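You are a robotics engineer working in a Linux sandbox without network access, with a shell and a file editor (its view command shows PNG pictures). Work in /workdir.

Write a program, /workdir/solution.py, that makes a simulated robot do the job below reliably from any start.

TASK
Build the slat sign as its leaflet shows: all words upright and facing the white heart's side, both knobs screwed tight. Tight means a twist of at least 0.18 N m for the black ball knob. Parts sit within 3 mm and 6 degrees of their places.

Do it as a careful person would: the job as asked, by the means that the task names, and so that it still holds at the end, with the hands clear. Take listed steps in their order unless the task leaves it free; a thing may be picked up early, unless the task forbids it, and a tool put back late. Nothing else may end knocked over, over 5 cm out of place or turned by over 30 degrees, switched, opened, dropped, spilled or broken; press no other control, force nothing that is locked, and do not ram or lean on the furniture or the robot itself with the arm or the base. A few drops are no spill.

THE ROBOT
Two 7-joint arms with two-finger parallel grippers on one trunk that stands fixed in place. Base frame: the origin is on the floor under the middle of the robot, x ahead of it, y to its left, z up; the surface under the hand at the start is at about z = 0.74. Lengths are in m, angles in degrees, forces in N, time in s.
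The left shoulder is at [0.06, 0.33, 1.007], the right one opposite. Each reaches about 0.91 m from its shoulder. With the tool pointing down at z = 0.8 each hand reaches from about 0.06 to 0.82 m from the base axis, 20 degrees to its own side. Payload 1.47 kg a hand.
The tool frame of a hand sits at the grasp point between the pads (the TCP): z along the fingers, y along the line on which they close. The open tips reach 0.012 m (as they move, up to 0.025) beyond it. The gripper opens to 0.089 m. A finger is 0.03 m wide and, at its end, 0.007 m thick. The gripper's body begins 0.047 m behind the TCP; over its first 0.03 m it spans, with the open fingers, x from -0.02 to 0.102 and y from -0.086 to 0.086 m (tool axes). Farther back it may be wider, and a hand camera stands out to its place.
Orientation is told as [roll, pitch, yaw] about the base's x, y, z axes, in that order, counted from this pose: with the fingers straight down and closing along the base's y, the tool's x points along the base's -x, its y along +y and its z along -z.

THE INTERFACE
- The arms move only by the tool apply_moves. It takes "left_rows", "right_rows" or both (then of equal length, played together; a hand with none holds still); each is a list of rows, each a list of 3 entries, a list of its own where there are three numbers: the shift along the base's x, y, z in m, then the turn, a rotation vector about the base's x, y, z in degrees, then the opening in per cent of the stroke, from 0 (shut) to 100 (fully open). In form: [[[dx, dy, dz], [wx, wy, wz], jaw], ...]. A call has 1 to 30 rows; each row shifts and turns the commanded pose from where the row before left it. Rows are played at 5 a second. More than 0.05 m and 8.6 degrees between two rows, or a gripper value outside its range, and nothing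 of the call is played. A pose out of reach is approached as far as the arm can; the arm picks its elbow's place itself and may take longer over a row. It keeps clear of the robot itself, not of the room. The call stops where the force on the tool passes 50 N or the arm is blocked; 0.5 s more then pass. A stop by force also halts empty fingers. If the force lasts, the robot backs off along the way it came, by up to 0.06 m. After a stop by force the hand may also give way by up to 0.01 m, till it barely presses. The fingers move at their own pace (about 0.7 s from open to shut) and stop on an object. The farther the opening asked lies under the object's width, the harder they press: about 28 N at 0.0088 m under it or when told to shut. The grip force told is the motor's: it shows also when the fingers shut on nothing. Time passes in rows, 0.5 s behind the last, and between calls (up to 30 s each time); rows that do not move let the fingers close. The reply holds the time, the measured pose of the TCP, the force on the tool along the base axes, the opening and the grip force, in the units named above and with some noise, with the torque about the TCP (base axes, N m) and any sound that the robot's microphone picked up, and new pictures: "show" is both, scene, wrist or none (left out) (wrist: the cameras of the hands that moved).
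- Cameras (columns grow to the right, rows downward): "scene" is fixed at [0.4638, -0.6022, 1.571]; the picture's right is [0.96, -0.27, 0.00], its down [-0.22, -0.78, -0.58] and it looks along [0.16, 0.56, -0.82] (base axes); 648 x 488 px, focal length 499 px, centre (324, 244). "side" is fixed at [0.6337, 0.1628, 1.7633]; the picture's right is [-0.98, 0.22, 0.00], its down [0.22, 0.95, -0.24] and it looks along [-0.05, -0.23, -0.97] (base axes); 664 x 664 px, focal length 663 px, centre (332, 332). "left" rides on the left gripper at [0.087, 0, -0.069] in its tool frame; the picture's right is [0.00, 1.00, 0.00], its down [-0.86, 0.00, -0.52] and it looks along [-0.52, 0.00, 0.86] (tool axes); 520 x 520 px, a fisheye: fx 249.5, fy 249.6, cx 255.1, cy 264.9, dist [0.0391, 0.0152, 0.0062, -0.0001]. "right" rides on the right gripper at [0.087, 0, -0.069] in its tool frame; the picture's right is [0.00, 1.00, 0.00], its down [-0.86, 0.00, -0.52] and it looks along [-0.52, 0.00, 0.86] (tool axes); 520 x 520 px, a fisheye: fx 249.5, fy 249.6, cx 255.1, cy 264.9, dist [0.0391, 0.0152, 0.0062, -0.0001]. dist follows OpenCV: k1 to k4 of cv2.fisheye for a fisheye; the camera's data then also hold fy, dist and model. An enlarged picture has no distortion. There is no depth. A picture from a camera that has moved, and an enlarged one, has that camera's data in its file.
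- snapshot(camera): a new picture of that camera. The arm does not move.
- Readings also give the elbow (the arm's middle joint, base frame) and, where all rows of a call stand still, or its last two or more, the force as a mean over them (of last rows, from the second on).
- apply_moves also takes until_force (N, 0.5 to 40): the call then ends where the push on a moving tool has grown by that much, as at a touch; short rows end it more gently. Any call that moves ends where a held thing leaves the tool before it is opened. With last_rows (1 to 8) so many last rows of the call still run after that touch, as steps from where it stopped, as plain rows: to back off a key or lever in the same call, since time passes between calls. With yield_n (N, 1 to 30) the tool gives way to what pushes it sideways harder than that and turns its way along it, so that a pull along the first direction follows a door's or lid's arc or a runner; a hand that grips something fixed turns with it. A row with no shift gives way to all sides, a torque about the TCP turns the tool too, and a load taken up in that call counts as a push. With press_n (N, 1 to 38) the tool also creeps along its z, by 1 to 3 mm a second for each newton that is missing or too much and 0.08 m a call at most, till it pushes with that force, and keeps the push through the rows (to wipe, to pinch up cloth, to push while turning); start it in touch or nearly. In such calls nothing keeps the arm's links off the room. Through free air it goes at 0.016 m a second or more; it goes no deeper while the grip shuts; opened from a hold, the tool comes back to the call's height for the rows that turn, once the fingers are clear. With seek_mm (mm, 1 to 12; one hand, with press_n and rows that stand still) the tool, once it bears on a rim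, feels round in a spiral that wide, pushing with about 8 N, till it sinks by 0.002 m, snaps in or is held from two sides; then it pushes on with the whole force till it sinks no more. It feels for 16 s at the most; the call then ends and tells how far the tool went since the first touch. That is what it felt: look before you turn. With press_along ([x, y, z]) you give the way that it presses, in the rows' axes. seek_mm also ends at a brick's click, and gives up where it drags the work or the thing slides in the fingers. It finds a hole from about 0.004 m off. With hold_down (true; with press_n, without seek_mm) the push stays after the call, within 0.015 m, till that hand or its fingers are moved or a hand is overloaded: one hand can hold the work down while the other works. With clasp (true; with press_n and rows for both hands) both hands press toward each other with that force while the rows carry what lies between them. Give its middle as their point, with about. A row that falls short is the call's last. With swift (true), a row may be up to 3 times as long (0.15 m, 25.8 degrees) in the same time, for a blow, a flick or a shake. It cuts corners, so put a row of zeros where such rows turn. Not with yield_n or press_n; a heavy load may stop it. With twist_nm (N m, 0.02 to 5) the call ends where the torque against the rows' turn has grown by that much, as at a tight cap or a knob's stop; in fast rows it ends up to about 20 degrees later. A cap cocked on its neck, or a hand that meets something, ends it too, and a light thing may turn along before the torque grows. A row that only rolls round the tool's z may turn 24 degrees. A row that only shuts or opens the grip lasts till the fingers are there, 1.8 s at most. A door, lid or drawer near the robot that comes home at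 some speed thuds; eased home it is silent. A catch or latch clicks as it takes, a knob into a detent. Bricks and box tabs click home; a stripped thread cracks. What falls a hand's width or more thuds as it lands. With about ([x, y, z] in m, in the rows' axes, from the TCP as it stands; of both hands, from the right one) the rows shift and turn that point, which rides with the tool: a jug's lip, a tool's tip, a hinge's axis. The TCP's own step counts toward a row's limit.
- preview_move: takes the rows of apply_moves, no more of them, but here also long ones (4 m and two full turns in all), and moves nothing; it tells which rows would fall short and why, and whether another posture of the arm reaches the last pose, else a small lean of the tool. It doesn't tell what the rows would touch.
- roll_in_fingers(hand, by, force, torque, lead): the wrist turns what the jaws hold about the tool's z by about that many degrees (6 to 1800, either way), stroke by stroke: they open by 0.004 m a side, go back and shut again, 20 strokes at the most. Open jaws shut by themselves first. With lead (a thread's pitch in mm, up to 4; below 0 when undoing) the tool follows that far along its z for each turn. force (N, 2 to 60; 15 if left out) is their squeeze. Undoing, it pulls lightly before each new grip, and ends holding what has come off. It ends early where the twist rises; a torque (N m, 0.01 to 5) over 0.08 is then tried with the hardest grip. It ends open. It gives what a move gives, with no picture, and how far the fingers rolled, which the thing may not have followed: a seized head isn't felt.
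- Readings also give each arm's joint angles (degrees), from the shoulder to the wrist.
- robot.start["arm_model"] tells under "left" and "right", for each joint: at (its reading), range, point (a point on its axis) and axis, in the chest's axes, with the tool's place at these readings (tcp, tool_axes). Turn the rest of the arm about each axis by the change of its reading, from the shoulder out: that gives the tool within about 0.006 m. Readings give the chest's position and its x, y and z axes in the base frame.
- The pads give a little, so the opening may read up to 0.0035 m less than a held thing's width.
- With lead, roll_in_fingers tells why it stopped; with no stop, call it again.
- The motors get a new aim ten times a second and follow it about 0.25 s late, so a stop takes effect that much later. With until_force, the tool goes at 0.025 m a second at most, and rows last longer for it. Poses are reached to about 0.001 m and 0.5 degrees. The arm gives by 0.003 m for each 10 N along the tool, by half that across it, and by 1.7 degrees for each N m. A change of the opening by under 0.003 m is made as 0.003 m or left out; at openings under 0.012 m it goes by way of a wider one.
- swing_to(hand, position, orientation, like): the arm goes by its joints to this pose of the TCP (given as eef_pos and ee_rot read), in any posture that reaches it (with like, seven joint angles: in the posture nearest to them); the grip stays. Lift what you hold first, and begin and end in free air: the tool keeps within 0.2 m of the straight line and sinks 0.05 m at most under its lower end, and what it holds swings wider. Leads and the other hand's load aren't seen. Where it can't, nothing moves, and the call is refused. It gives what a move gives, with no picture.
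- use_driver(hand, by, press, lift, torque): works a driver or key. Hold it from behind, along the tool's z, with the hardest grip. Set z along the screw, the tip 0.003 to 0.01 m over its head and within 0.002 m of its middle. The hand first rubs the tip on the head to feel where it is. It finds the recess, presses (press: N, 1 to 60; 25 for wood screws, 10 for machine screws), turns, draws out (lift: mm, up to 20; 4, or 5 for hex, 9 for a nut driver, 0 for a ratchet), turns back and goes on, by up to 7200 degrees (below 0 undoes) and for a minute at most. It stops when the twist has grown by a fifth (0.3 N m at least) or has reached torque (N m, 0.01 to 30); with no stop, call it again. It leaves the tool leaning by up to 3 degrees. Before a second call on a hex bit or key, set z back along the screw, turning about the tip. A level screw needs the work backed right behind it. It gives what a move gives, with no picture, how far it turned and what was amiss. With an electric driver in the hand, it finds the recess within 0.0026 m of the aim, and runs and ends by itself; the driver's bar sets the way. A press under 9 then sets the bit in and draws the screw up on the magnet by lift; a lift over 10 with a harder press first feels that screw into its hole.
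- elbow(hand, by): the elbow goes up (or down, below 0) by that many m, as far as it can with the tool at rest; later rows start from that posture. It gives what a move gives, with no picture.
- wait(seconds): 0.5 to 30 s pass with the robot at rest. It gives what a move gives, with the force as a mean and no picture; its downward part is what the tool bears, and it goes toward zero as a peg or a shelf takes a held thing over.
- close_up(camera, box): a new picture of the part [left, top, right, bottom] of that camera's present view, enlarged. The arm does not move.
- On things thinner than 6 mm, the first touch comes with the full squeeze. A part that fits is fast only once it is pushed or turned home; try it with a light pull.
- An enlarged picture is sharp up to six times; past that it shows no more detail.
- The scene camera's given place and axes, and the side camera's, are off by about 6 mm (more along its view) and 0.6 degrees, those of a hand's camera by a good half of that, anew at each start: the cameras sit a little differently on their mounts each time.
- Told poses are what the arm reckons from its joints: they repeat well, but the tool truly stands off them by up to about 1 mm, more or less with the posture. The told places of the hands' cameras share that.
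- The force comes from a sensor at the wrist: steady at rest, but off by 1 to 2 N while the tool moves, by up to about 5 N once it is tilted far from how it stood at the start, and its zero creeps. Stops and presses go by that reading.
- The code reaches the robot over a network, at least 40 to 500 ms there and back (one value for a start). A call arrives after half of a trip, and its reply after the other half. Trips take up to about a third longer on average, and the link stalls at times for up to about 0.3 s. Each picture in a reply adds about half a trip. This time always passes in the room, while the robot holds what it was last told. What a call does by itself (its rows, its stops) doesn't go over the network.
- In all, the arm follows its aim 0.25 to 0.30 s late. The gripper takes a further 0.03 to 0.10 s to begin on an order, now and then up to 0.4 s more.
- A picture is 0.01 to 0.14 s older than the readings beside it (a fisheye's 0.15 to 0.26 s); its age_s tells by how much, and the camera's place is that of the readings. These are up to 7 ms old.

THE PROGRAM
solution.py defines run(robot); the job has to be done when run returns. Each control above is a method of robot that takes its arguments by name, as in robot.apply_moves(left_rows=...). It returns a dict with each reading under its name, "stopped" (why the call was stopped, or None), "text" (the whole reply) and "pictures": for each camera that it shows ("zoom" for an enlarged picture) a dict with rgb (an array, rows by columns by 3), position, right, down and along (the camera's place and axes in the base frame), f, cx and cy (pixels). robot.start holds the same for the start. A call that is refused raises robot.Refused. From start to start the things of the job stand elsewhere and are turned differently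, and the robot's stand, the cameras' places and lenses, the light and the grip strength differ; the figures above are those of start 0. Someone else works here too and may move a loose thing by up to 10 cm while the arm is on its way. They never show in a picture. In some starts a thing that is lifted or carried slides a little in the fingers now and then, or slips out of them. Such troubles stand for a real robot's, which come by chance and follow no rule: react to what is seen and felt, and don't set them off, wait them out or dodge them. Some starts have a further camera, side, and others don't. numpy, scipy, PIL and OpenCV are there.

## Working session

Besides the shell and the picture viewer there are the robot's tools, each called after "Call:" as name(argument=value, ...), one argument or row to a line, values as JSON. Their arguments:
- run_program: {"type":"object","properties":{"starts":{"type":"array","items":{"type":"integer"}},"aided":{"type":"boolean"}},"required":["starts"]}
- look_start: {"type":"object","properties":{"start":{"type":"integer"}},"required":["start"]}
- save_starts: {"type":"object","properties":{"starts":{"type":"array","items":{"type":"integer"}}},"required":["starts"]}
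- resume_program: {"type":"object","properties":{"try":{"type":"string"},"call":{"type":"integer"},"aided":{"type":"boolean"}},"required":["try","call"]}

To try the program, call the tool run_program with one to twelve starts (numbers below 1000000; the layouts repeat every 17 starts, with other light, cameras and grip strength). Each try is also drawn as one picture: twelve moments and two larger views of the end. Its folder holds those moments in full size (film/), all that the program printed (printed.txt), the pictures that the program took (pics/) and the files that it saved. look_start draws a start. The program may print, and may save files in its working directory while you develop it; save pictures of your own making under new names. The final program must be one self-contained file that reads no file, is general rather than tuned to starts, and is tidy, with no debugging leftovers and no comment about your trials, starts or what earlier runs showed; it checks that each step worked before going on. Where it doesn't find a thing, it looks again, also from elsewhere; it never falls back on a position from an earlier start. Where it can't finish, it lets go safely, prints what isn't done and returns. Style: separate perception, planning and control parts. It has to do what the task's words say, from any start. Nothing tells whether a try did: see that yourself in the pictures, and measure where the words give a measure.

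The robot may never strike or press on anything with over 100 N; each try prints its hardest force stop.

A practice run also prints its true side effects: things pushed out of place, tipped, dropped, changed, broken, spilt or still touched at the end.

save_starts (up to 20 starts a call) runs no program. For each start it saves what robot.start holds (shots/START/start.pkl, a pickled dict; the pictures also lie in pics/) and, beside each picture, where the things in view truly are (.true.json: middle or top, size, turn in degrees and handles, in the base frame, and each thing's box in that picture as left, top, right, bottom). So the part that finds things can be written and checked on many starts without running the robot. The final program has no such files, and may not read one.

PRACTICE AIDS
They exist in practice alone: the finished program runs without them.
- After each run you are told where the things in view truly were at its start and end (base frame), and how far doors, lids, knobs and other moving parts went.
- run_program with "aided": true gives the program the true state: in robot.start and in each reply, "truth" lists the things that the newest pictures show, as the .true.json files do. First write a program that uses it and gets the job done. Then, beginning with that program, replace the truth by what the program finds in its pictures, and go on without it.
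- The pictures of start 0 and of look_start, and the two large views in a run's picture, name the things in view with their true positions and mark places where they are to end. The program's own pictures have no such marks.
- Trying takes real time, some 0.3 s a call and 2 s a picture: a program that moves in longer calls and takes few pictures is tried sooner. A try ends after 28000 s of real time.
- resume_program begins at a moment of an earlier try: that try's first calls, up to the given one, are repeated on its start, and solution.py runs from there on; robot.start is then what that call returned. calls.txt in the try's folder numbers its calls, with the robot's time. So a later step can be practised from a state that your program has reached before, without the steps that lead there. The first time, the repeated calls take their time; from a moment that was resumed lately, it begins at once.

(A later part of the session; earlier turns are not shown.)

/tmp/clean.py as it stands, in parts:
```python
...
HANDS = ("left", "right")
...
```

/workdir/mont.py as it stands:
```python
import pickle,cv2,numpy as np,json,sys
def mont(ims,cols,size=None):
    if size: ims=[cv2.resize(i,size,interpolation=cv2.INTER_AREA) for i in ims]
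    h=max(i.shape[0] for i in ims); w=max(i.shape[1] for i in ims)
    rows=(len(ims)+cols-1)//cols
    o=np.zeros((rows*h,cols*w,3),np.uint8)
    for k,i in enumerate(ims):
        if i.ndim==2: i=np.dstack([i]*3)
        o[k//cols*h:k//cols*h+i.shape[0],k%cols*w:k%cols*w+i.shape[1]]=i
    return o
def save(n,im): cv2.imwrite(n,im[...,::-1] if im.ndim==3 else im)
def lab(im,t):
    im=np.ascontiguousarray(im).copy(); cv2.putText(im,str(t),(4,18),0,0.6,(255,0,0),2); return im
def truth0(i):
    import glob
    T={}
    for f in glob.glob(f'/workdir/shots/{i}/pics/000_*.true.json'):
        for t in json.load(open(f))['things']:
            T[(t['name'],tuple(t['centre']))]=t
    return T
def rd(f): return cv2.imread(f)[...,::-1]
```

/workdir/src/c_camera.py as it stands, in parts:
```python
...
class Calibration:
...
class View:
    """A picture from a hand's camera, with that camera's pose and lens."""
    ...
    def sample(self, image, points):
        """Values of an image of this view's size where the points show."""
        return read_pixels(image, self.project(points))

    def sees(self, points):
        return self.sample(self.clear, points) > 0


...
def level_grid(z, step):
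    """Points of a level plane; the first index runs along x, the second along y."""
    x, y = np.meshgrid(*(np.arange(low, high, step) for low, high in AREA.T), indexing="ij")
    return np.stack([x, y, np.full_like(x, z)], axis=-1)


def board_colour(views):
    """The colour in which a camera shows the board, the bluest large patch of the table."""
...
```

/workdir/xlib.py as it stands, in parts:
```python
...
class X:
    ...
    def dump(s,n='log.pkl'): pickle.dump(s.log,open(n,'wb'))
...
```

Call:
save_starts(
  starts=[1100,1101,1102,1103,1104,1105,1106,1107,1108,1109,1110,1111,1112,1113,1114,1115,1116,1117,1118,1119],
)

```text
shots/1100: start.pkl, pics/000_scene.true.json, pics/000_right.true.json, pics/000_left.true.json, pics/000_side.true.json
shots/1101: start.pkl, pics/000_scene.true.json, pics/000_right.true.json, pics/000_left.true.json, pics/000_side.true.json
shots/1102: start.pkl, pics/000_scene.true.json, pics/000_right.true.json, pics/000_left.true.json, pics/000_side.true.json
shots/1103: start.pkl, pics/000_scene.true.json, pics/000_right.true.json, pics/000_left.true.json, pics/000_side.true.json
shots/1104: start.pkl, pics/000_scene.true.json, pics/000_right.true.json, pics/000_left.true.json, pics/000_side.true.json
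shots/1105: start.pkl, pics/000_scene.true.json, pics/000_right.true.json, pics/000_left.true.json, pics/000_side.true.json
shots/1106: start.pkl, pics/000_scene.true.json, pics/000_right.true.json, pics/000_left.true.json, pics/000_side.true.json
shots/1107: start.pkl, pics/000_scene.true.json, pics/000_right.true.json, pics/000_left.true.json, pics/000_side.true.json
shots/1108: start.pkl, pics/000_scene.true.json, pics/000_right.true.json, pics/000_left.true.json, pics/000_side.true.json
shots/1109: start.pkl, pics/000_scene.true.json, pics/000_right.true.json, pics/000_left.true.json, pics/000_side.true.json
shots/1110: start.pkl, pics/000_scene.true.json, pics/000_right.true.json, pics/000_left.true.json, pics/000_side.true.json
shots/1111: start.pkl, pics/000_scene.true.json, pics/000_right.true.json, pics/000_left.true.json, pics/000_side.true.json
shots/1112: start.pkl, pics/000_scene.true.json, pics/000_right.true.json, pics/000_left.true.json, pics/000_side.true.json
shots/1113: start.pkl, pics/000_scene.true.json, pics/000_right.true.json, pics/000_left.true.json, pics/000_side.true.json
shots/1114: start.pkl, pics/000_scene.true.json, pics/000_right.true.json, pics/000_left.true.json, pics/000_side.true.json
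shots/1115: start.pkl, pics/000_scene.true.json, pics/000_right.true.json, pics/000_left.true.json, pics/000_side.true.json
shots/1116: start.pkl, pics/000_scene.true.json, pics/000_right.true.json, pics/000_left.true.json, pics/000_side.true.json
shots/1117: start.pkl, pics/000_scene.true.json, pics/000_right.true.json, pics/000_left.true.json, pics/000_side.true.json
shots/1118: start.pkl, pics/000_scene.true.json, pics/000_right.true.json, pics/000_left.true.json, pics/000_side.true.json
shots/1119: start.pkl, pics/000_scene.true.json, pics/000_right.true.json, pics/000_left.true.json, pics/000_side.true.json
```

```bash
cd /workdir && ls && cat mk.sh final.sh && wc -l src/*.py && ls runs | tail -5
```

```text
__pycache__
c.sh
cal.pkl
cal1.py
chk.py
dev.py
e1.py
e10.py
e2.py
e3.py
e4.py
e5.py
e6.py
e7.py
e8.py
e9.py
ed.py
f.sh
final.sh
found.pkl
found0.pkl
found1.pkl
g.py
held.pkl
match.pkl
mk.sh
mont.py
o0.txt
o1.txt
o2.txt
pics
runs
s.py
s.sh
shots
solution.py
src
src_v1
src_v2
src_v3
src_v4
start0
t1.py
t10.py
t11.py
t12.py
t13.py
t14.py
t15.py
t16.py
t17.py
t18.py
t19.py
t2.py
t20.py
t21.py
t22.py
t23.py
t24.py
t25.py
t26.py
t27.py
t28.py
t29.py
t3.py
t30.py
t31.py
t32.py
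t33.py
t34.py
t35.py
t36.py
t37.py
t4.py
t5.py
t6.py
t7.py
t8.py
t9.py
trace.py
v
vf.py
vh.py
words.pkl
x1.py
x10.py
x11.py
x12.py
x2.py
x3.py
x4.py
x5.py
x6.py
x7.py
x8.py
x9.py
xhead.py
xlib.py
#!/bin/bash
cd /workdir; cat src/*.py trace.py $1 > solution.py; python3 -m py_compile solution.py
#!/bin/bash
cd /workdir; cat src/*.py | grep -v '#DEV' > ${1:-solution.py}; python3 -m py_compile ${1:-solution.py}
   100 src/a_geometry.py
   212 src/b_shapes.py
   218 src/c_camera.py
   134 src/d_fit.py
   188 src/e_find.py
   164 src/e_orient.py
   122 src/f_scene.py
    66 src/g_arm.py
   117 src/h_grasp.py
   266 src/i_plan.py
   133 src/j_rig.py
   180 src/k_skills.py
   239 src/l_job.py
  2139 total
023_start132
023_start133
023_start134
023_start135
025_start127
```

```bash
cd /workdir && cat t37.py; cat dev.py; cat s.py; ls shots/1000; python3 -c "
import pickle
d=pickle.load(open('shots/1000/start.pkl','rb'))
print(d.keys()); print({k:list(v.keys()) for k,v in d['pictures'].items()})"
```

```text
from dev import *
for d in sorted(glob.glob('runs/02[13]_*')+glob.glob('runs/017_*')):
    P=[];cal={}
    for p in stream(d+'/views.pkl'):
        if p['n']<=38: P.append(p)
        else: cal[p['cam']]=p['cal'][3]
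        if len(cal)==2: break
    o=d[9:]
    for h in HANDS:
        V=[]
        for p in P:
            if p['n']>2 and p['cam']==h and p.get('model')=='fisheye':
                p['rgb']=cv2.imdecode(p['jpg'],1); V.append(View(p,p['opening'],Calibration(),p['arm']))
        c=board_colour(V); o+=f" {c.astype(int)}{(c-BOARD_RGB/cal.get(h,1)).round().astype(int)}"
    print(o)
import glob,sys,time
for _f in sorted(glob.glob('/workdir/src/*.py'))+['/workdir/trace.py']: exec(compile(open(_f).read(),_f,'exec'))
from mont import *
_S=pickle.load(open('/workdir/shots/0/start.pkl','rb')); ARMS={h:Arm(_S['arm_model'][h],pose(_S['chest position'])) for h in HANDS}
def mkview(p,cal=None):
    arm=np.concatenate([ARMS[h].links(np.array(p['state'][h+'_joint angles'])) for h in HANDS])
    v=View(p,p['state'][p['cam']+'_grip_width'],Calibration() if cal is None else Calibration(*cal[p['cam']][:4]),arm); v.tag=p['tag']; return v
def draw(v,shape,place,solids=(),sc=1,im=None):
    im=cv2.resize((255*(v.rgb/255)**0.7).astype(np.uint8),None,fx=sc,fy=sc) if im is None else im; sp=visible_edges(shape,place,v,solids)
    for u,o in zip(v.project(sp[0]),sp[3]): cv2.circle(im,tuple(np.round(((u+.5)*sc-.5)*8).astype(int)),8,(255,0,0) if o else (0,255,0),-1,cv2.LINE_AA,3)
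    return im
def stream(fn):
    with open(fn,'rb') as f:
        while True:
            try: yield pickle.load(f)
            except EOFError: return
def loadviews(d,ns=None):
    V={}
    for p in stream(f'/workdir/runs/{d}/views.pkl'):
        if ns is not None and p['n'] not in ns: continue
        p['rgb']=cv2.imdecode(p.pop('jpg'),1); v=View(p,p['opening'],Calibration(*p['cal']),p['arm']); v.n=p['n']; v.truth=p['truth']; v.p=p; V[v.n]=v
    return V
def shape_of(n): return dict(foot=FOOT,post=POST,slat=SLAT,rail=RAIL,knob=KNOB)[n.split()[-1]]
import re,sys,numpy as np,glob
# compact anomaly summary of runs
def show(d):
    print('#####',d.split('/')[-1]); cur=''
    try: L=open(d+'/out.txt').read().split('\n')
    except FileNotFoundError: return
    for l in L:
        if l.startswith(('   #','      home')):
            if 'STOP' in l and 'changed by as much' not in l and 'twist at the wrist' not in l: print(l[:40],l[l.index('STOP'):][:150])
            continue
        m=re.search(r'(\w+) #\d+ (.*?) \[.* y(\S+) T(\S+) .*o(\S+) d(\S+) f(\S+) (?:\| err \[(.*)\] yaw (\S+) tilt (\S+))?',l)
        if m:
            w,n,y,T,o,d_,f,e,ty,tt=m.groups()
            e=np.abs(np.array(e.split(),float)+(0,0,2)).max() if e else 0
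            if e>(5 if w=='found' else 3) or float(o)<0.62 or float(f)<0.62: print(re.sub(r'\s+',' ',l)[:150])
        elif l.startswith('=='): print(l.split(' t ')[0][3:].replace(' ','')[:9]+'@'+l.split()[-3].split('.')[0],end=' ')
        elif l.startswith('   tap'): print(l.split()[-1],end=' ')
        elif l.startswith('   shows'):
            if sum(eval(l[8:]))<25: print(l)
        elif l.startswith('   seated'):
            a=l.split()
            if abs(float(a[-3]))>2 or float(a[-2])>4 or (a[-1]!='False' and float(a[-1])<0.6): print(l)
        elif l.startswith('word'):
            if max(map(float,re.findall(r'[\d.]+',l)))<0.65: print(l)
        elif l.startswith(('calib','post var','knob var','      in hand','      grip','   keys','      evid')) or not l: pass
        else: print(l[:200])
for a in sys.argv[1:]:
    for d in sorted(glob.glob(f'/workdir/runs/{a}'),key=lambda s:int(s.split('start')[-1])): show(d)
pics
start.pkl
dict_keys(['stopped', 'text', 'time', 'left_eef_pos', 'left_ee_rot', 'left_wrist_force', 'left_moment', 'left_grip_width', 'left_grip_force', 'left_joint angles', 'left_elbow', 'right_eef_pos', 'right_ee_rot', 'right_wrist_force', 'right_moment', 'right_grip_width', 'right_grip_force', 'right_joint angles', 'right_elbow', 'chest position', 'chest axes', 'pictures', 'arm_model'])
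{'scene': ['position', 'right', 'down', 'along', 'f', 'cx', 'cy', 'age_s', 'rgb'], 'right': ['position', 'right', 'down', 'along', 'f', 'cx', 'cy', 'fy', 'dist', 'model', 'age_s', 'rgb'], 'left': ['position', 'right', 'down', 'along', 'f', 'cx', 'cy', 'fy', 'dist', 'model', 'age_s', 'rgb'], 'side': ['position', 'right', 'down', 'along', 'f', 'cx', 'cy', 'age_s', 'rgb']}
```

```bash
cd /workdir && cat src/a_geometry.py src/b_shapes.py src/c_camera.py
```

```text
"""Builds the slat sign: two posts on the foot, four slats, the top rail, two knobs.

The file has five parts: geometry, the parts' shapes, perception, planning and control.
Lengths are in m and angles in degrees; a pose is a 4 x 4 matrix in the base frame.
"""
import functools
import itertools
from dataclasses import dataclass, field, replace

import cv2
import numpy as np
from scipy import ndimage
from scipy.optimize import least_squares
from scipy.spatial.transform import Rotation


class Setback(Exception):
    """A step didn't work out; the text says what is amiss."""


# ======================================================================================
# Geometry
# ======================================================================================

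EX, EY, EZ = np.eye(3)
TOOL_DOWN = np.diag([-1.0, 1.0, -1.0])
HANDS = ("left", "right")
SIDE = {"left": 1.0, "right": -1.0}
OTHER = {"left": "right", "right": "left"}


def unit(v):
    v = np.asarray(v, float)
    return v / (np.linalg.norm(v, axis=-1, keepdims=True) + 1e-12)


def rot(vector):
    """Rotation matrix of a rotation vector."""
    return cv2.Rodrigues(np.radians(np.asarray(vector, float)))[0]


def rotvec(matrix):
    return Rotation.from_matrix(matrix[:3, :3]).as_rotvec(degrees=True)


def pose(position=(0, 0, 0), rotation=None):
    result = np.eye(4)
    result[:3, 3] = position
    if rotation is not None:
        result[:3, :3] = rotation
    return result


HALF_TURN = pose(rotation=np.diag([-1.0, -1.0, 1.0]))


def inverse(p):
    return pose(-p[:3, :3].T @ p[:3, 3], p[:3, :3].T)


def apply(p, points):
    return np.asarray(points, float) @ p[:3, :3].T + p[:3, 3]


def shifted(p, shift):
    return pose(p[:3, 3] + shift, p[:3, :3])


def turned(p, vector, about):
    """The pose p, turned by a rotation vector about a point."""
    r = rot(vector)
    return pose(about + r @ (p[:3, 3] - about), r @ p[:3, :3])


def axes_zx(z, x):
    """Axes with this z and an x as near to the given one as can be."""
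    z = unit(z)
    x = unit(x - z * (z @ x))
    return np.stack([x, np.cross(z, x), z], axis=1)


def angle_between(a, b):
    return float(np.degrees(np.arccos(np.clip(unit(a) @ unit(b), -1, 1))))


def heading(v):
    return float(np.degrees(np.arctan2(v[1], v[0])))


def pose_gap(a, b):
    """Distance and angle between two poses."""
    cosine = (np.trace(a[:3, :3].T @ b[:3, :3]) - 1) / 2
    return np.linalg.norm(a[:3, 3] - b[:3, 3]), np.degrees(np.arccos(np.clip(cosine, -1, 1)))


def pointing_down(yaw, lean=0.0):
    """Tool axes with the fingers down; a lean above 0 raises the camera's side."""
    return rot(EZ * yaw) @ TOOL_DOWN @ rot(EY * lean)


# ======================================================================================
# Shapes of the parts and of the hand
# ======================================================================================

BOARD_THICKNESS = 0.009
TENON_X = 0.095  # from the foot's middle; the studs and the rail's holes are as far apart
FOOT_HEIGHT = 0.022
TENON_HEIGHT = 0.022
POST_HEIGHT = 0.13
POST_TOP = FOOT_HEIGHT + POST_HEIGHT
STUD_HEIGHT = 0.024
SLAT_HEIGHT = 0.032
RAIL_HEIGHT = 0.014
KNOB_WAIST = 0.0143  # the height of a knob's middle over its base


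@dataclass(eq=False)
class Shape:
    """A part in its own frame.

    Each row of edges is a spot on an edge: its place, the normals of the two faces that
    meet there, the radius by which it is rounded, whether it shows as a crease when both
    faces are seen, and whether it is on the part's outside. A round part has no edges.
    """
    kind: str
    boxes: list
    edges: np.ndarray = None
    surface: np.ndarray = None  # points all over it

    def __post_init__(self):
        self.middle, self.size = np.mean(self.boxes[0], axis=0), np.ptp(self.boxes[0], axis=0)
        self.corners = np.concatenate([box_corners(box) for box in self.boxes])
        if self.surface is None:
            self.surface = np.concatenate([box_surface(*box, 0.012) for box in self.boxes])


@dataclass(eq=False)
class Part:
    name: str
    shape: Shape
    colour: str
    pose: np.ndarray = None  # None while it isn't known
    seat: np.ndarray = None  # its place in the foot's frame, once it is built in

    @property
    def middle(self):
        return apply(self.pose, self.shape.middle)

    @property
    def solids(self):
        return [(self.pose, box) for box in self.shape.boxes]


def edge_spots(start, end, normal_a, normal_b, radius=0.0, crease=True, outer=True):
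    count = int(np.clip(np.linalg.norm(np.subtract(end, start)) / 0.00237, 3, 24))
    share = 0.06 + 0.88 * (np.arange(count)[:, None] + 0.5) / count
    rest = np.r_[unit(normal_a), unit(normal_b), radius, crease, outer]
    return np.c_[(1 - share) * start + share * end, np.tile(rest, (count, 1))]


def prism_edges(outline, bottom, top, radius=0.0, outer=True):
    """Edges of an upright prism with a counter-clockwise outline."""
    points = np.c_[outline, np.zeros(len(outline))]
    normals = unit(np.cross(np.roll(points, -1, axis=0) - points, EZ))
    rows = []
    for k, (a, b) in enumerate(zip(points, np.roll(points, -1, axis=0))):
        rows.append(edge_spots(a + EZ * top, b + EZ * top, normals[k], EZ, radius, outer=outer))
        rows.append(edge_spots(a + EZ * bottom, b + EZ * bottom, normals[k], -EZ, radius, outer=outer))
        if np.cross(normals[k - 1], normals[k])[2] > 0:
            rows.append(edge_spots(a + EZ * bottom, a + EZ * top, normals[k - 1], normals[k], radius, outer=outer))
    return np.concatenate(rows)


def box_edges(box, radius=0.0, outer=True):
    (x0, y0, z0), (x1, y1, z1) = np.add(box, [[radius], [-radius]])
    return prism_edges([(x0, y0), (x1, y0), (x1, y1), (x0, y1)], z0, z1, radius, outer)


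def hole_edges(middle, radius, facing):
    spokes = [rot(EZ * angle) @ EX for angle in range(0, 360, 15)]
    return np.array([np.r_[middle + spoke * radius, facing, -spoke, 0, True, False] for spoke in spokes])


def lathe_edges(profile, outer=True):
    """Edges of a convex turned body with a flat base; they show only as its outline."""
    points = np.array([(r, 0, z) for r, z in profile])
    normals = [-EZ] + [unit(np.cross(EY, b - a)) for a, b in zip(points, points[1:])] + [EZ]
    rims = np.array([np.r_[p, a, b, 0, False, outer] for p, a, b in zip(points, normals, normals[1:]) if p[0] > 0.001])
    flanks = np.concatenate([edge_spots(a, b, rot(EZ * -5) @ n, rot(EZ * 5) @ n, 0, False, outer)
                             for a, b, n in zip(points, points[1:], normals[1:])])
    rows = np.r_[rims, flanks]
    return np.concatenate([np.c_[(rows[:, :9].reshape(-1, 3) @ rot(EZ * angle).T).reshape(-1, 9), rows[:, 9:]]
                           for angle in range(0, 360, 10)])


def centred_box(size, middle=(0, 0, 0)):
    return np.array([np.subtract(middle, np.divide(size, 2)), np.add(middle, np.divide(size, 2))])


def box_corners(box):
    return np.array(list(itertools.product(*np.transpose(box))))


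def box_surface(low, high, step):
    """Points that cover the faces of a box."""
    ticks = [np.linspace(a, b, int(np.ceil((b - a) / step)) + 1) for a, b in zip(low, high)]
    points = np.stack(np.meshgrid(*ticks, indexing="ij"), axis=-1).reshape(-1, 3)
    return points[np.any(np.isclose(points, low) | np.isclose(points, high), axis=1)]


def box_distance(points, place, box):
    """How far the points are outside a placed box; below 0 inside it."""
    excess = np.abs((points - apply(place, np.mean(box, axis=0))) @ place[:3, :3]) - np.ptp(box, axis=0) / 2
    return np.linalg.norm(np.maximum(excess, 0), axis=-1) + np.minimum(excess.max(axis=-1), 0)


def foot_shape():
    """The origin is under the middle; the heart is on the side of -y."""
    body = centred_box((0.24, 0.076, FOOT_HEIGHT), EZ * FOOT_HEIGHT / 2)
    tenons = [centred_box((0.012, 0.012, 0.02), (s * TENON_X, 0, FOOT_HEIGHT + 0.01)) for s in (-1, 1)]
    edges = [box_edges(body, 0.0017)] + [box_edges(tenon, outer=False) for tenon in tenons]
    return Shape("foot", [body] + tenons, np.concatenate(edges))


def post_shape():
    """The origin is under the middle; the groove faces +x."""
    half = [(0.009, 0.005), (0.016, 0.005), (0.016, 0.013), (-0.016, 0.013)]
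    outline = [(x, -y) for x, y in half[::-1]] + half
    top = POST_HEIGHT + STUD_HEIGHT
    stud = lathe_edges(((0.003, POST_HEIGHT), (0.003, top - 0.001), (0.0022, top)), outer=False)
    boxes = [centred_box((0.032, 0.026, POST_HEIGHT), EZ * POST_HEIGHT / 2),
             centred_box((0.0042, 0.0042, STUD_HEIGHT), EZ * (top - STUD_HEIGHT / 2))]
    return Shape("post", boxes, np.r_[prism_edges(outline, 0, POST_HEIGHT), stud])


def slat_shape():
    """The word is on the side of -y and upright when z is up."""
    body = centred_box((0.171, 0.009, SLAT_HEIGHT))
    return Shape("slat", [body], box_edges(body, 0.0008))


def rail_shape():
    body = centred_box((0.24, 0.034, RAIL_HEIGHT))
    holes = [hole_edges(EX * s * TENON_X + up * RAIL_HEIGHT / 2, 0.0035, up) for s in (-1, 1) for up in (EZ, -EZ)]
    return Shape("rail", [body], np.concatenate([box_edges(body)] + holes))


def knob_shape():
    """The hole faces -z."""
    heights, radii = (-KNOB_WAIST, -0.0123, -0.0054, 0.0058, KNOB_WAIST), (0.00995, 0.00995, 0.01385, 0.0137, 0.0063)
    z = np.interp(np.linspace(0, 4, 25), range(5), heights)
    profile = np.c_[np.interp(z, heights, radii), 0 * z, z]
    surface = np.concatenate([profile @ rot(EZ * angle) for angle in range(0, 360, 5)])
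    return Shape("knob", [centred_box((0.027, 0.027, 2 * KNOB_WAIST))], surface=surface)


def board_shape():
    """The origin is in the middle of the top; the pegs of the slat rack are on the side of +y."""
    body = centred_box((0.34, 0.68, BOARD_THICKNESS), -EZ * BOARD_THICKNESS / 2)
    pegs = [centred_box((0.008, 0.012, 0.012), (-0.105 + 0.06 * slot + aside, y, 0.006))
            for slot in range(4) for aside in (-0.0095, 0.0095) for y in (0.185, 0.305)]
    return Shape("board", [body] + pegs, box_edges(body))


def leaflet_shape():
    """The origin is in the middle of the lower edge; the print faces -x."""
    sheet = centred_box((0.002, 0.42, 0.3), (0.001, 0, 0.151))
    return Shape("leaflet", [sheet], box_edges(sheet))


FOOT, POST, SLAT, RAIL, KNOB = foot_shape(), post_shape(), slat_shape(), rail_shape(), knob_shape()
BOARD, LEAFLET = board_shape(), leaflet_shape()
LEAFLET_LEAN = 30.0
EASEL = np.array([(0, -0.21, -0.1), (0.15, 0.21, 0.305)])  # the leaflet with the space behind it
BENCH = np.array([(-0.22, -0.7, -0.1), (0.7, 0.7, -BOARD_THICKNESS)])  # in the board's frame


def tip_reach(opening):
    """How far the fingertips reach beyond the TCP at an opening."""
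    return float(np.interp(opening, [0.0, 0.028, 0.053, 0.07, 0.089], [0.0248, 0.0238, 0.0207, 0.0173, 0.012]))


def finger_boxes(opening):
    half, tip = opening / 2, tip_reach(opening)
    knuckle = np.interp(opening, [0.0, 0.028, 0.089], [0.055, 0.068, 0.087])
    boxes = [((-0.015, half, tip - 0.015), (0.015, half + 0.009, tip)),
             ((-0.015, half, tip - 0.04), (0.015, half + 0.013, tip - 0.015)),
             ((-0.015, half, tip - 0.06), (0.015, half + 0.028, tip - 0.036)),
             ((-0.013, 0.012, -0.09), (0.013, knuckle, tip - 0.05))]
    return [np.sort(np.multiply(box, (1, side, 1)), axis=0) for box in boxes for side in (-1, 1)]


STROKE = 0.089
ARM_RADIUS = 0.065
PALM = np.array([(-0.028, -0.054, -0.12), (0.028, 0.054, -0.047)])
HAND_BOXES = np.array([PALM,
                       [(-0.045, -0.054, -0.25), (0.045, 0.054, -0.12)],  # wrist
                       [(-0.058, -0.03, -0.122), (-0.028, 0.03, -0.081)],  # the gripper's drive
                       [(0.028, -0.012, -0.13), (0.09, 0.012, -0.085)],  # the camera's strut
                       [(0.074, -0.024, -0.105), (0.108, 0.024, -0.067)]])  # camera


@dataclass
class Load:
    """A part in a hand."""
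    hand: str
    part: Part
    pose: np.ndarray  # in the tool's frame
    width: float
    seat: np.ndarray = None  # the seat that it is being lowered into


# ======================================================================================
# Perception: cameras and their calibration
# ======================================================================================

NOMINAL_TABLE_Z = 0.74
AREA = np.array([[0.12, -0.72], [0.9, 0.62]])  # the patch of the table that is searched
CAMERA_MOUNT = pose((0.0868, 0, -0.0692), [[0, -0.85583, -0.51726], [1, 0, 0], [0, -0.51726, 0.85583]])
BOARD_RGB = np.array([108.0, 126.0, 155.0])  # pictures are balanced so that the board has this colour


@dataclass
class Calibration:
    mount: np.ndarray = field(default_factory=CAMERA_MOUNT.copy)  # the camera's told pose on the tool
    shift: np.ndarray = field(default_factory=lambda: np.zeros(3))  # of its told places from the tool's
    offset: np.ndarray = field(default_factory=pose)  # of its true pose from the told one
    gains: np.ndarray = field(default_factory=lambda: np.ones(3))  # that balance its colours


def ramp(x, zero, one):
    return np.clip((x - zero) / (one - zero), 0, 1)


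class View:
    """A picture from a hand's camera, with that camera's pose and lens."""

    def __init__(self, picture, opening, calibration, arm_points=()):
        self.rgb = np.ascontiguousarray(picture["rgb"], dtype=np.uint8)
        axes = np.stack([picture["right"], picture["down"], picture["along"]], axis=1)
        self.told = pose(picture["position"], Rotation.from_matrix(axes).as_matrix())
        self.opening, self.arm_points = opening, arm_points
        self.focal = np.array([picture["f"], picture.get("fy", picture["f"])], float)
        self.centre = np.array([picture["cx"], picture["cy"]], float) - 0.5
        self.bend = np.array(picture["dist"], float) if picture.get("model") == "fisheye" else None
        self.calibrate(calibration)

    def calibrate(self, calibration):
        told = shifted(self.told, -calibration.shift)
        self.pose, self.tool = told @ calibration.offset, told @ inverse(calibration.mount)
        self.gains = calibration.gains
        self._colours = None
        self.clear = np.ones(self.rgb.shape[:2], np.uint8)  # 0 where the scene doesn't show
        if self.bend is not None:
            rows, columns = np.indices(self.clear.shape)
            self.clear[np.hypot(columns - self.centre[0], rows - self.centre[1]) > 1.14 * self.focal[0]] = 0
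        hand = [apply(self.tool, box_surface(low - 0.0005, high + 0.0005, 0.01))
                for low, high in finger_boxes(self.opening) + [PALM]]
        ball = ARM_RADIUS * unit(box_surface(-np.ones(3), np.ones(3), 0.7))
        for points in hand + [point + ball for point in self.arm_points]:
            self.cover(points)

    def cover(self, points):
        """Marks what the hull of these points hides."""
        local = apply(inverse(self.pose), points)
        pixels = np.clip(self.pixels_of(local[local[:, 2] > 0.01]), -30000, 30000)
        if len(pixels):
            cv2.fillConvexPoly(self.clear, cv2.convexHull(pixels.astype(np.int32)), 0)

    def colour(self, name):
        """A map, 0 to 255, of how well each pixel fits a colour."""
        if self._colours is None:
            smooth = cv2.GaussianBlur(self.rgb.astype(np.float32), (0, 0), 1.0 if self.bend is None else 0.5)
            red, green, blue = cv2.split(smooth * self.gains.astype(np.float32) + 4)
            u, v = np.log(red / green), np.log(blue / green)
            glare = ramp(smooth.min(axis=2), 240, 250)
            dark = ramp(blue, 90, 72)
            maps = {"brown": ramp(u, 0.15, 0.23) * ramp(v, 0.05, -0.05) * ramp(green, 165, 140),
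                    "green": ramp(u, -0.01, -0.07) * ramp(v, -0.02, -0.09) * (1 - glare),
                    "white": np.maximum(glare, ramp(np.hypot(u - 0.01, v), 0.13, 0.07) * ramp(green, 60, 85)),
                    "black": dark * ramp(abs(v - u - 0.1), 0.3, 0.19) * ramp(np.maximum(u, v), -0.1, -0.04),
                    "blue": ramp(v - u, 0.16, 0.26) * ramp(blue, 60, 85)}
            self._colours = {key: (share * 255).astype(np.uint8) for key, share in maps.items()}
        return self._colours[name]

    @property
    def position(self):
        return self.pose[:3, 3]

    def _bent(self, angle):
        return angle * np.polyval(np.r_[self.bend[::-1], 1.0], angle ** 2)

    def pixels_of(self, local):
        """Pixels of points that are given in the camera's own axes."""
        if self.bend is None:
            return local[..., :2] / np.maximum(local[..., 2:], 1e-4) * self.focal + self.centre
        radius = np.linalg.norm(local[..., :2], axis=-1, keepdims=True) + 1e-9
        return local[..., :2] / radius * self._bent(np.arctan2(radius, local[..., 2:])) * self.focal + self.centre

    def project(self, points):
        return self.pixels_of((points - self.position) @ self.pose[:3, :3])

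    def rays(self, pixels):
        """Unit directions of pixels, in the camera's own axes."""
        flat = (pixels - self.centre) / self.focal
        if self.bend is None:
            return unit(np.concatenate([flat, np.ones_like(flat[..., :1])], axis=-1))
        radius = np.linalg.norm(flat, axis=-1, keepdims=True) + 1e-9
        table = np.linspace(0, 1.5, 1500)
        angle = np.interp(radius, self._bent(table), table)
        return np.concatenate([flat / radius * np.sin(angle), np.cos(angle)], axis=-1)

    def sample(self, image, points):
        """Values of an image of this view's size where the points show."""
        return read_pixels(image, self.project(points))

    def sees(self, points):
        return self.sample(self.clear, points) > 0


def read_pixels(image, pixels):
    """Bilinear values at an array of pixels; 0 outside the image."""
    flat = np.clip(pixels.reshape(-1, 2), -9, 9999).astype(np.float32)
    count = len(flat)
    flat = np.concatenate([flat, np.zeros((512 - count % 512, 2), np.float32)]).reshape(-1, 512, 2)
    values = cv2.remap(image, flat, None, cv2.INTER_LINEAR)
    return values.reshape((-1,) + image.shape[2:])[:count].reshape(pixels.shape[:-1] + image.shape[2:])


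def level_grid(z, step):
    """Points of a level plane; the first index runs along x, the second along y."""
    x, y = np.meshgrid(*(np.arange(low, high, step) for low, high in AREA.T), indexing="ij")
    return np.stack([x, y, np.full_like(x, z)], axis=-1)


def board_colour(views):
    """The colour in which a camera shows the board, the bluest large patch of the table."""
    grid = level_grid(NOMINAL_TABLE_Z, 0.01)
    colours = np.concatenate([view.sample(view.rgb, grid)[view.sees(grid)] for view in views]).astype(float)
    colours = colours[colours[:, 2] > 0.5 * np.median(colours[:, 2])]
    blueness = np.log((colours[:, 2] + 4) / (colours[:, 0] + 4))
    return np.median(colours[blueness > np.percentile(blueness, 93) - 0.12], axis=0)


def matched_rays(views, board_z):
    """Follows spots on the board from view to view. Gives view numbers (n, 2) and rays (n, 2, 3)."""
    step = 0.0012
    grid = level_grid(board_z, step)
    prints, masks = [], []
    for view in views:
        pixels = view.project(grid)
        steep = np.linalg.norm((grid - view.position)[..., :2], axis=-1) < 1.3 * (view.position[2] - board_z)
        blue = (read_pixels(view.colour("blue") * view.clear, pixels) > 100) & steep
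        mask = ndimage.binary_erosion(ndimage.binary_closing(blue, iterations=2), iterations=3).astype(np.float32)
        grey = np.log(read_pixels(view.rgb.astype(np.float32).mean(axis=2), pixels) + 4) * mask
        fine, coarse = (cv2.GaussianBlur(grey, (0, 0), s) / (cv2.GaussianBlur(mask, (0, 0), s) + 1e-6) for s in (1, 4))
        prints.append((128 + 127 * np.tanh(20 * (fine - coarse)) * mask).astype(np.uint8))
        masks.append((cv2.blur(mask, (21, 21)) > 0.9).astype(np.uint8))
    numbers, rays = [], []
    for i, j in itertools.combinations(range(len(views)), 2):
        spots = cv2.goodFeaturesToTrack(prints[i], 80, 0.01, 12, mask=masks[i] & masks[j], blockSize=9)
        if spots is None:
            continue
        found, good, _ = cv2.calcOpticalFlowPyrLK(prints[i], prints[j], spots, None, winSize=(25, 25), maxLevel=2)
        cells = np.concatenate([spots, found], axis=1)[good[:, 0] > 0]
        places = grid[0, 0] + step * (cells[..., 1:] * EX + cells[..., :1] * EY)
        numbers += [(i, j)] * len(places)
        rays.append(np.stack([apply(inverse(views[k].pose), places[:, n]) for n, k in enumerate((i, j))], axis=1))
    if len(numbers) < 50:
        raise Setback("the project board isn't in sight")
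    return np.array(numbers), np.concatenate(rays)


def find_fingers(views):
    """Where the point between the open fingers is in the camera's axes, from close-ups of them."""
    rows = []
    for side in (-1, 1):
        inner, outer = (side * (views[0].opening / 2 + depth) for depth in (0.0003, 0.0073))
        rows += [edge_spots([-0.0145, inner, -0.022], [-0.0145, inner, 0.008], -EX, -side * EY),
                 edge_spots([-0.011, inner, 0.0115], [0.011, inner, 0.0115], EZ, -side * EY),
                 edge_spots([0.015, outer, -0.006], [0.015, outer, 0.009], EX, side * EY)]
    fingers = Shape("fingers", [centred_box((0.005, views[0].opening - 0.02, 0.005))], np.concatenate(rows))
    for view in views:
        view.clear[:] = 1
    found = fit_edges(fingers, "black", views[0].tool, views, SHIFT, reach=0.008).pose
    return apply(inverse(views[0].pose), found[:3, 3])


def told_mount(views, tools):
    """The camera's told pose on the tool, and by how much its told places stand off the tool's."""
    slopes = np.concatenate([np.c_[tool[:3, :3], EX, EY] for tool in tools])
    gaps = np.concatenate([view.told[:3, 3] - tool[:3, 3] for view, tool in zip(views, tools)])
    answer = np.linalg.lstsq(slopes, gaps, rcond=None)[0]
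    turn = Rotation.from_matrix([tool[:3, :3].T @ view.told[:3, :3] for view, tool in zip(views, tools)]).mean()
    return pose(answer[:3], turn.as_matrix()), np.r_[answer[3:], 0]


def calibrate(views, tools, finger_views):
    """Calibrates a hand's camera from its views of the board and of its own fingers.

    Gives the calibration and the board's height.
    """
    gains = BOARD_RGB / board_colour(views)
    mount, shift = told_mount(views, tools)
    fingers = find_fingers(finger_views)

    def offset(p):
        """The unknowns: three turns in 0.1 degrees, then two shifts of the fingers and the board's height in mm."""
        turn = rot(p[:3] / 10)
        return pose(apply(inverse(mount), (p[3] / 1000, p[4] / 1000, 0)) - turn @ fingers, turn)

    def gaps_on_board(p, numbers, rays):
        poses = (np.array([view.told for view in views]) @ offset(p))[numbers]
        origins, lines = poses[..., :3, 3], np.einsum("nkij,nkj->nki", poses[..., :3, :3], rays)
        hits = origins + lines * ((p[5] / 1000 - origins[..., 2]) / lines[..., 2])[..., None]
        return np.r_[(hits[:, 0, :2] - hits[:, 1, :2]).ravel() * 1000, p[:5] * 0.2]

    unknowns = np.r_[np.zeros(5), 1000 * (NOMINAL_TABLE_Z + BOARD_THICKNESS)]
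    for view in views:
        view.calibrate(Calibration(mount, shift, offset(unknowns), gains))
    matches = matched_rays(views, unknowns[5] / 1000)
    for spread in (2.0, 0.4):
        unknowns = least_squares(gaps_on_board, unknowns, args=matches, loss="cauchy", f_scale=spread).x
    print("calibration", np.round(unknowns, 1), len(matches[0]), np.median(np.abs(gaps_on_board(unknowns, *matches))).round(2))  #DEV
    calibration = Calibration(mount, shift, offset(unknowns), gains)
    for view in views:
        view.calibrate(calibration)
    return calibration, unknowns[5] / 1000
```

```bash
cd /workdir && cat > t38.py <<'E'
from dev import *
rows=[]
for s in range(1000,1120):
    d=pickle.load(open(f'shots/{s}/start.pkl','rb'))
    for h in HANDS:
        p=d['pictures'][h]
        v=View(p,0.089,Calibration())
        c=board_colour([v])
        g=v.rgb.astype(np.float32)
        # noise: MAD of laplacian in mid area
        gr=g.mean(axis=2)
        n=np.median(np.abs(g-cv2.GaussianBlur(g,(0,0),1.0))[v.clear>0])
        e1=np.percentile(np.hypot(*np.gradient(gr))[60:460,60:460],99.7); e2=np.percentile(np.hypot(*np.gradient(cv2.GaussianBlur(gr,(0,0),1.5)))[60:460,60:460],99.7)
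        grid=level_grid(0.74,0.01); t=np.median(v.sample(v.rgb,grid)[v.sees(grid)],axis=0)
        sat=(g.min(axis=2)>248)[v.clear>0].mean()
        rows.append((s,h=='right',*c,n,e1/e2,sat))
R=np.array(rows); pickle.dump(R,open('ext.pkl','wb'))
F={'bright':R[:,3],'B/R':R[:,4]/R[:,2],'G/RB':R[:,3]/np.sqrt(R[:,2]*R[:,4]),'noise':R[:,5]/R[:,3],'sharp':R[:,6],'sat':R[:,7]}
for k,f in F.items():
    o=np.argsort(f)
    print(k,'lo',[(int(R[i,0]),'LR'[int(R[i,1])],round(float(f[i]),3)) for i in o[:4]],'med',np.median(f).round(3)); print('    hi',[(int(R[i,0]),'LR'[int(R[i,1])],round(float(f[i]),3)) for i in o[-4:]])
E
python3 t38.py
```

```text
bright lo [(1005, 'R', 91.0), (1005, 'L', 96.0), (1015, 'R', 98.0), (1003, 'R', 107.0)] med 131.0
    hi [(1050, 'L', 165.0), (1074, 'R', 165.0), (1074, 'L', 169.0), (1084, 'L', 174.0)]
B/R lo [(1052, 'L', 1.139), (1118, 'R', 1.178), (1043, 'L', 1.209), (1105, 'R', 1.216)] med 1.376
    hi [(1019, 'R', 1.591), (1102, 'R', 1.595), (1081, 'R', 1.624), (1098, 'R', 1.633)]
G/RB lo [(1020, 'R', 0.959), (1023, 'L', 0.962), (1005, 'R', 0.963), (1034, 'R', 0.964)] med 0.993
    hi [(1080, 'R', 1.023), (1017, 'R', 1.025), (1069, 'R', 1.026), (1069, 'L', 1.037)]
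noise lo [(1041, 'R', 0.005), (1023, 'R', 0.005), (1029, 'R', 0.005), (1094, 'L', 0.005)] med 0.009
    hi [(1020, 'L', 0.016), (1019, 'L', 0.016), (1005, 'R', 0.017), (1015, 'L', 0.017)]
sharp lo [(1029, 'R', 1.516), (1041, 'R', 1.525), (1106, 'R', 1.532), (1051, 'L', 1.543)] med 1.949
    hi [(1048, 'L', 2.386), (1092, 'L', 2.396), (1029, 'L', 2.424), (1020, 'L', 2.45)]
sat lo [(1001, 'R', 0.0), (1001, 'L', 0.0), (1002, 'R', 0.0), (1002, 'L', 0.0)] med 0.0
    hi [(1086, 'L', 0.045), (1110, 'L', 0.046), (1014, 'L', 0.057), (1083, 'L', 0.059)]
```

```bash
cd /workdir && ./mk.sh && head -5 solution.py && wc -l solution.py && python3 - <<'E'
import pickle,numpy as np,cv2
S=[1005,1015,1084,1074,1052,1098,1020,1069,1029,1083,1014,1081]
ims=[]
for s in S:
    d=pickle.load(open(f'shots/{s}/start.pkl','rb'))
    im=cv2.resize(np.ascontiguousarray(d['pictures']['left']['rgb']),(380,380)); cv2.putText(im,f'{s} L{s%17}',(5,20),0,0.6,(255,255,0),2); ims.append(im)
cv2.imwrite('v/a.png',np.vstack([np.hstack(ims[i:i+4]) for i in (0,4,8)])[...,::-1])
E
```

```text
"""Builds the slat sign: two posts on the foot, four slats, the top rail, two knobs.

The file has five parts: geometry, the parts' shapes, perception, planning and control.
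Lengths are in m and angles in degrees; a pose is a 4 x 4 matrix in the base frame.
"""
2168 solution.py
```

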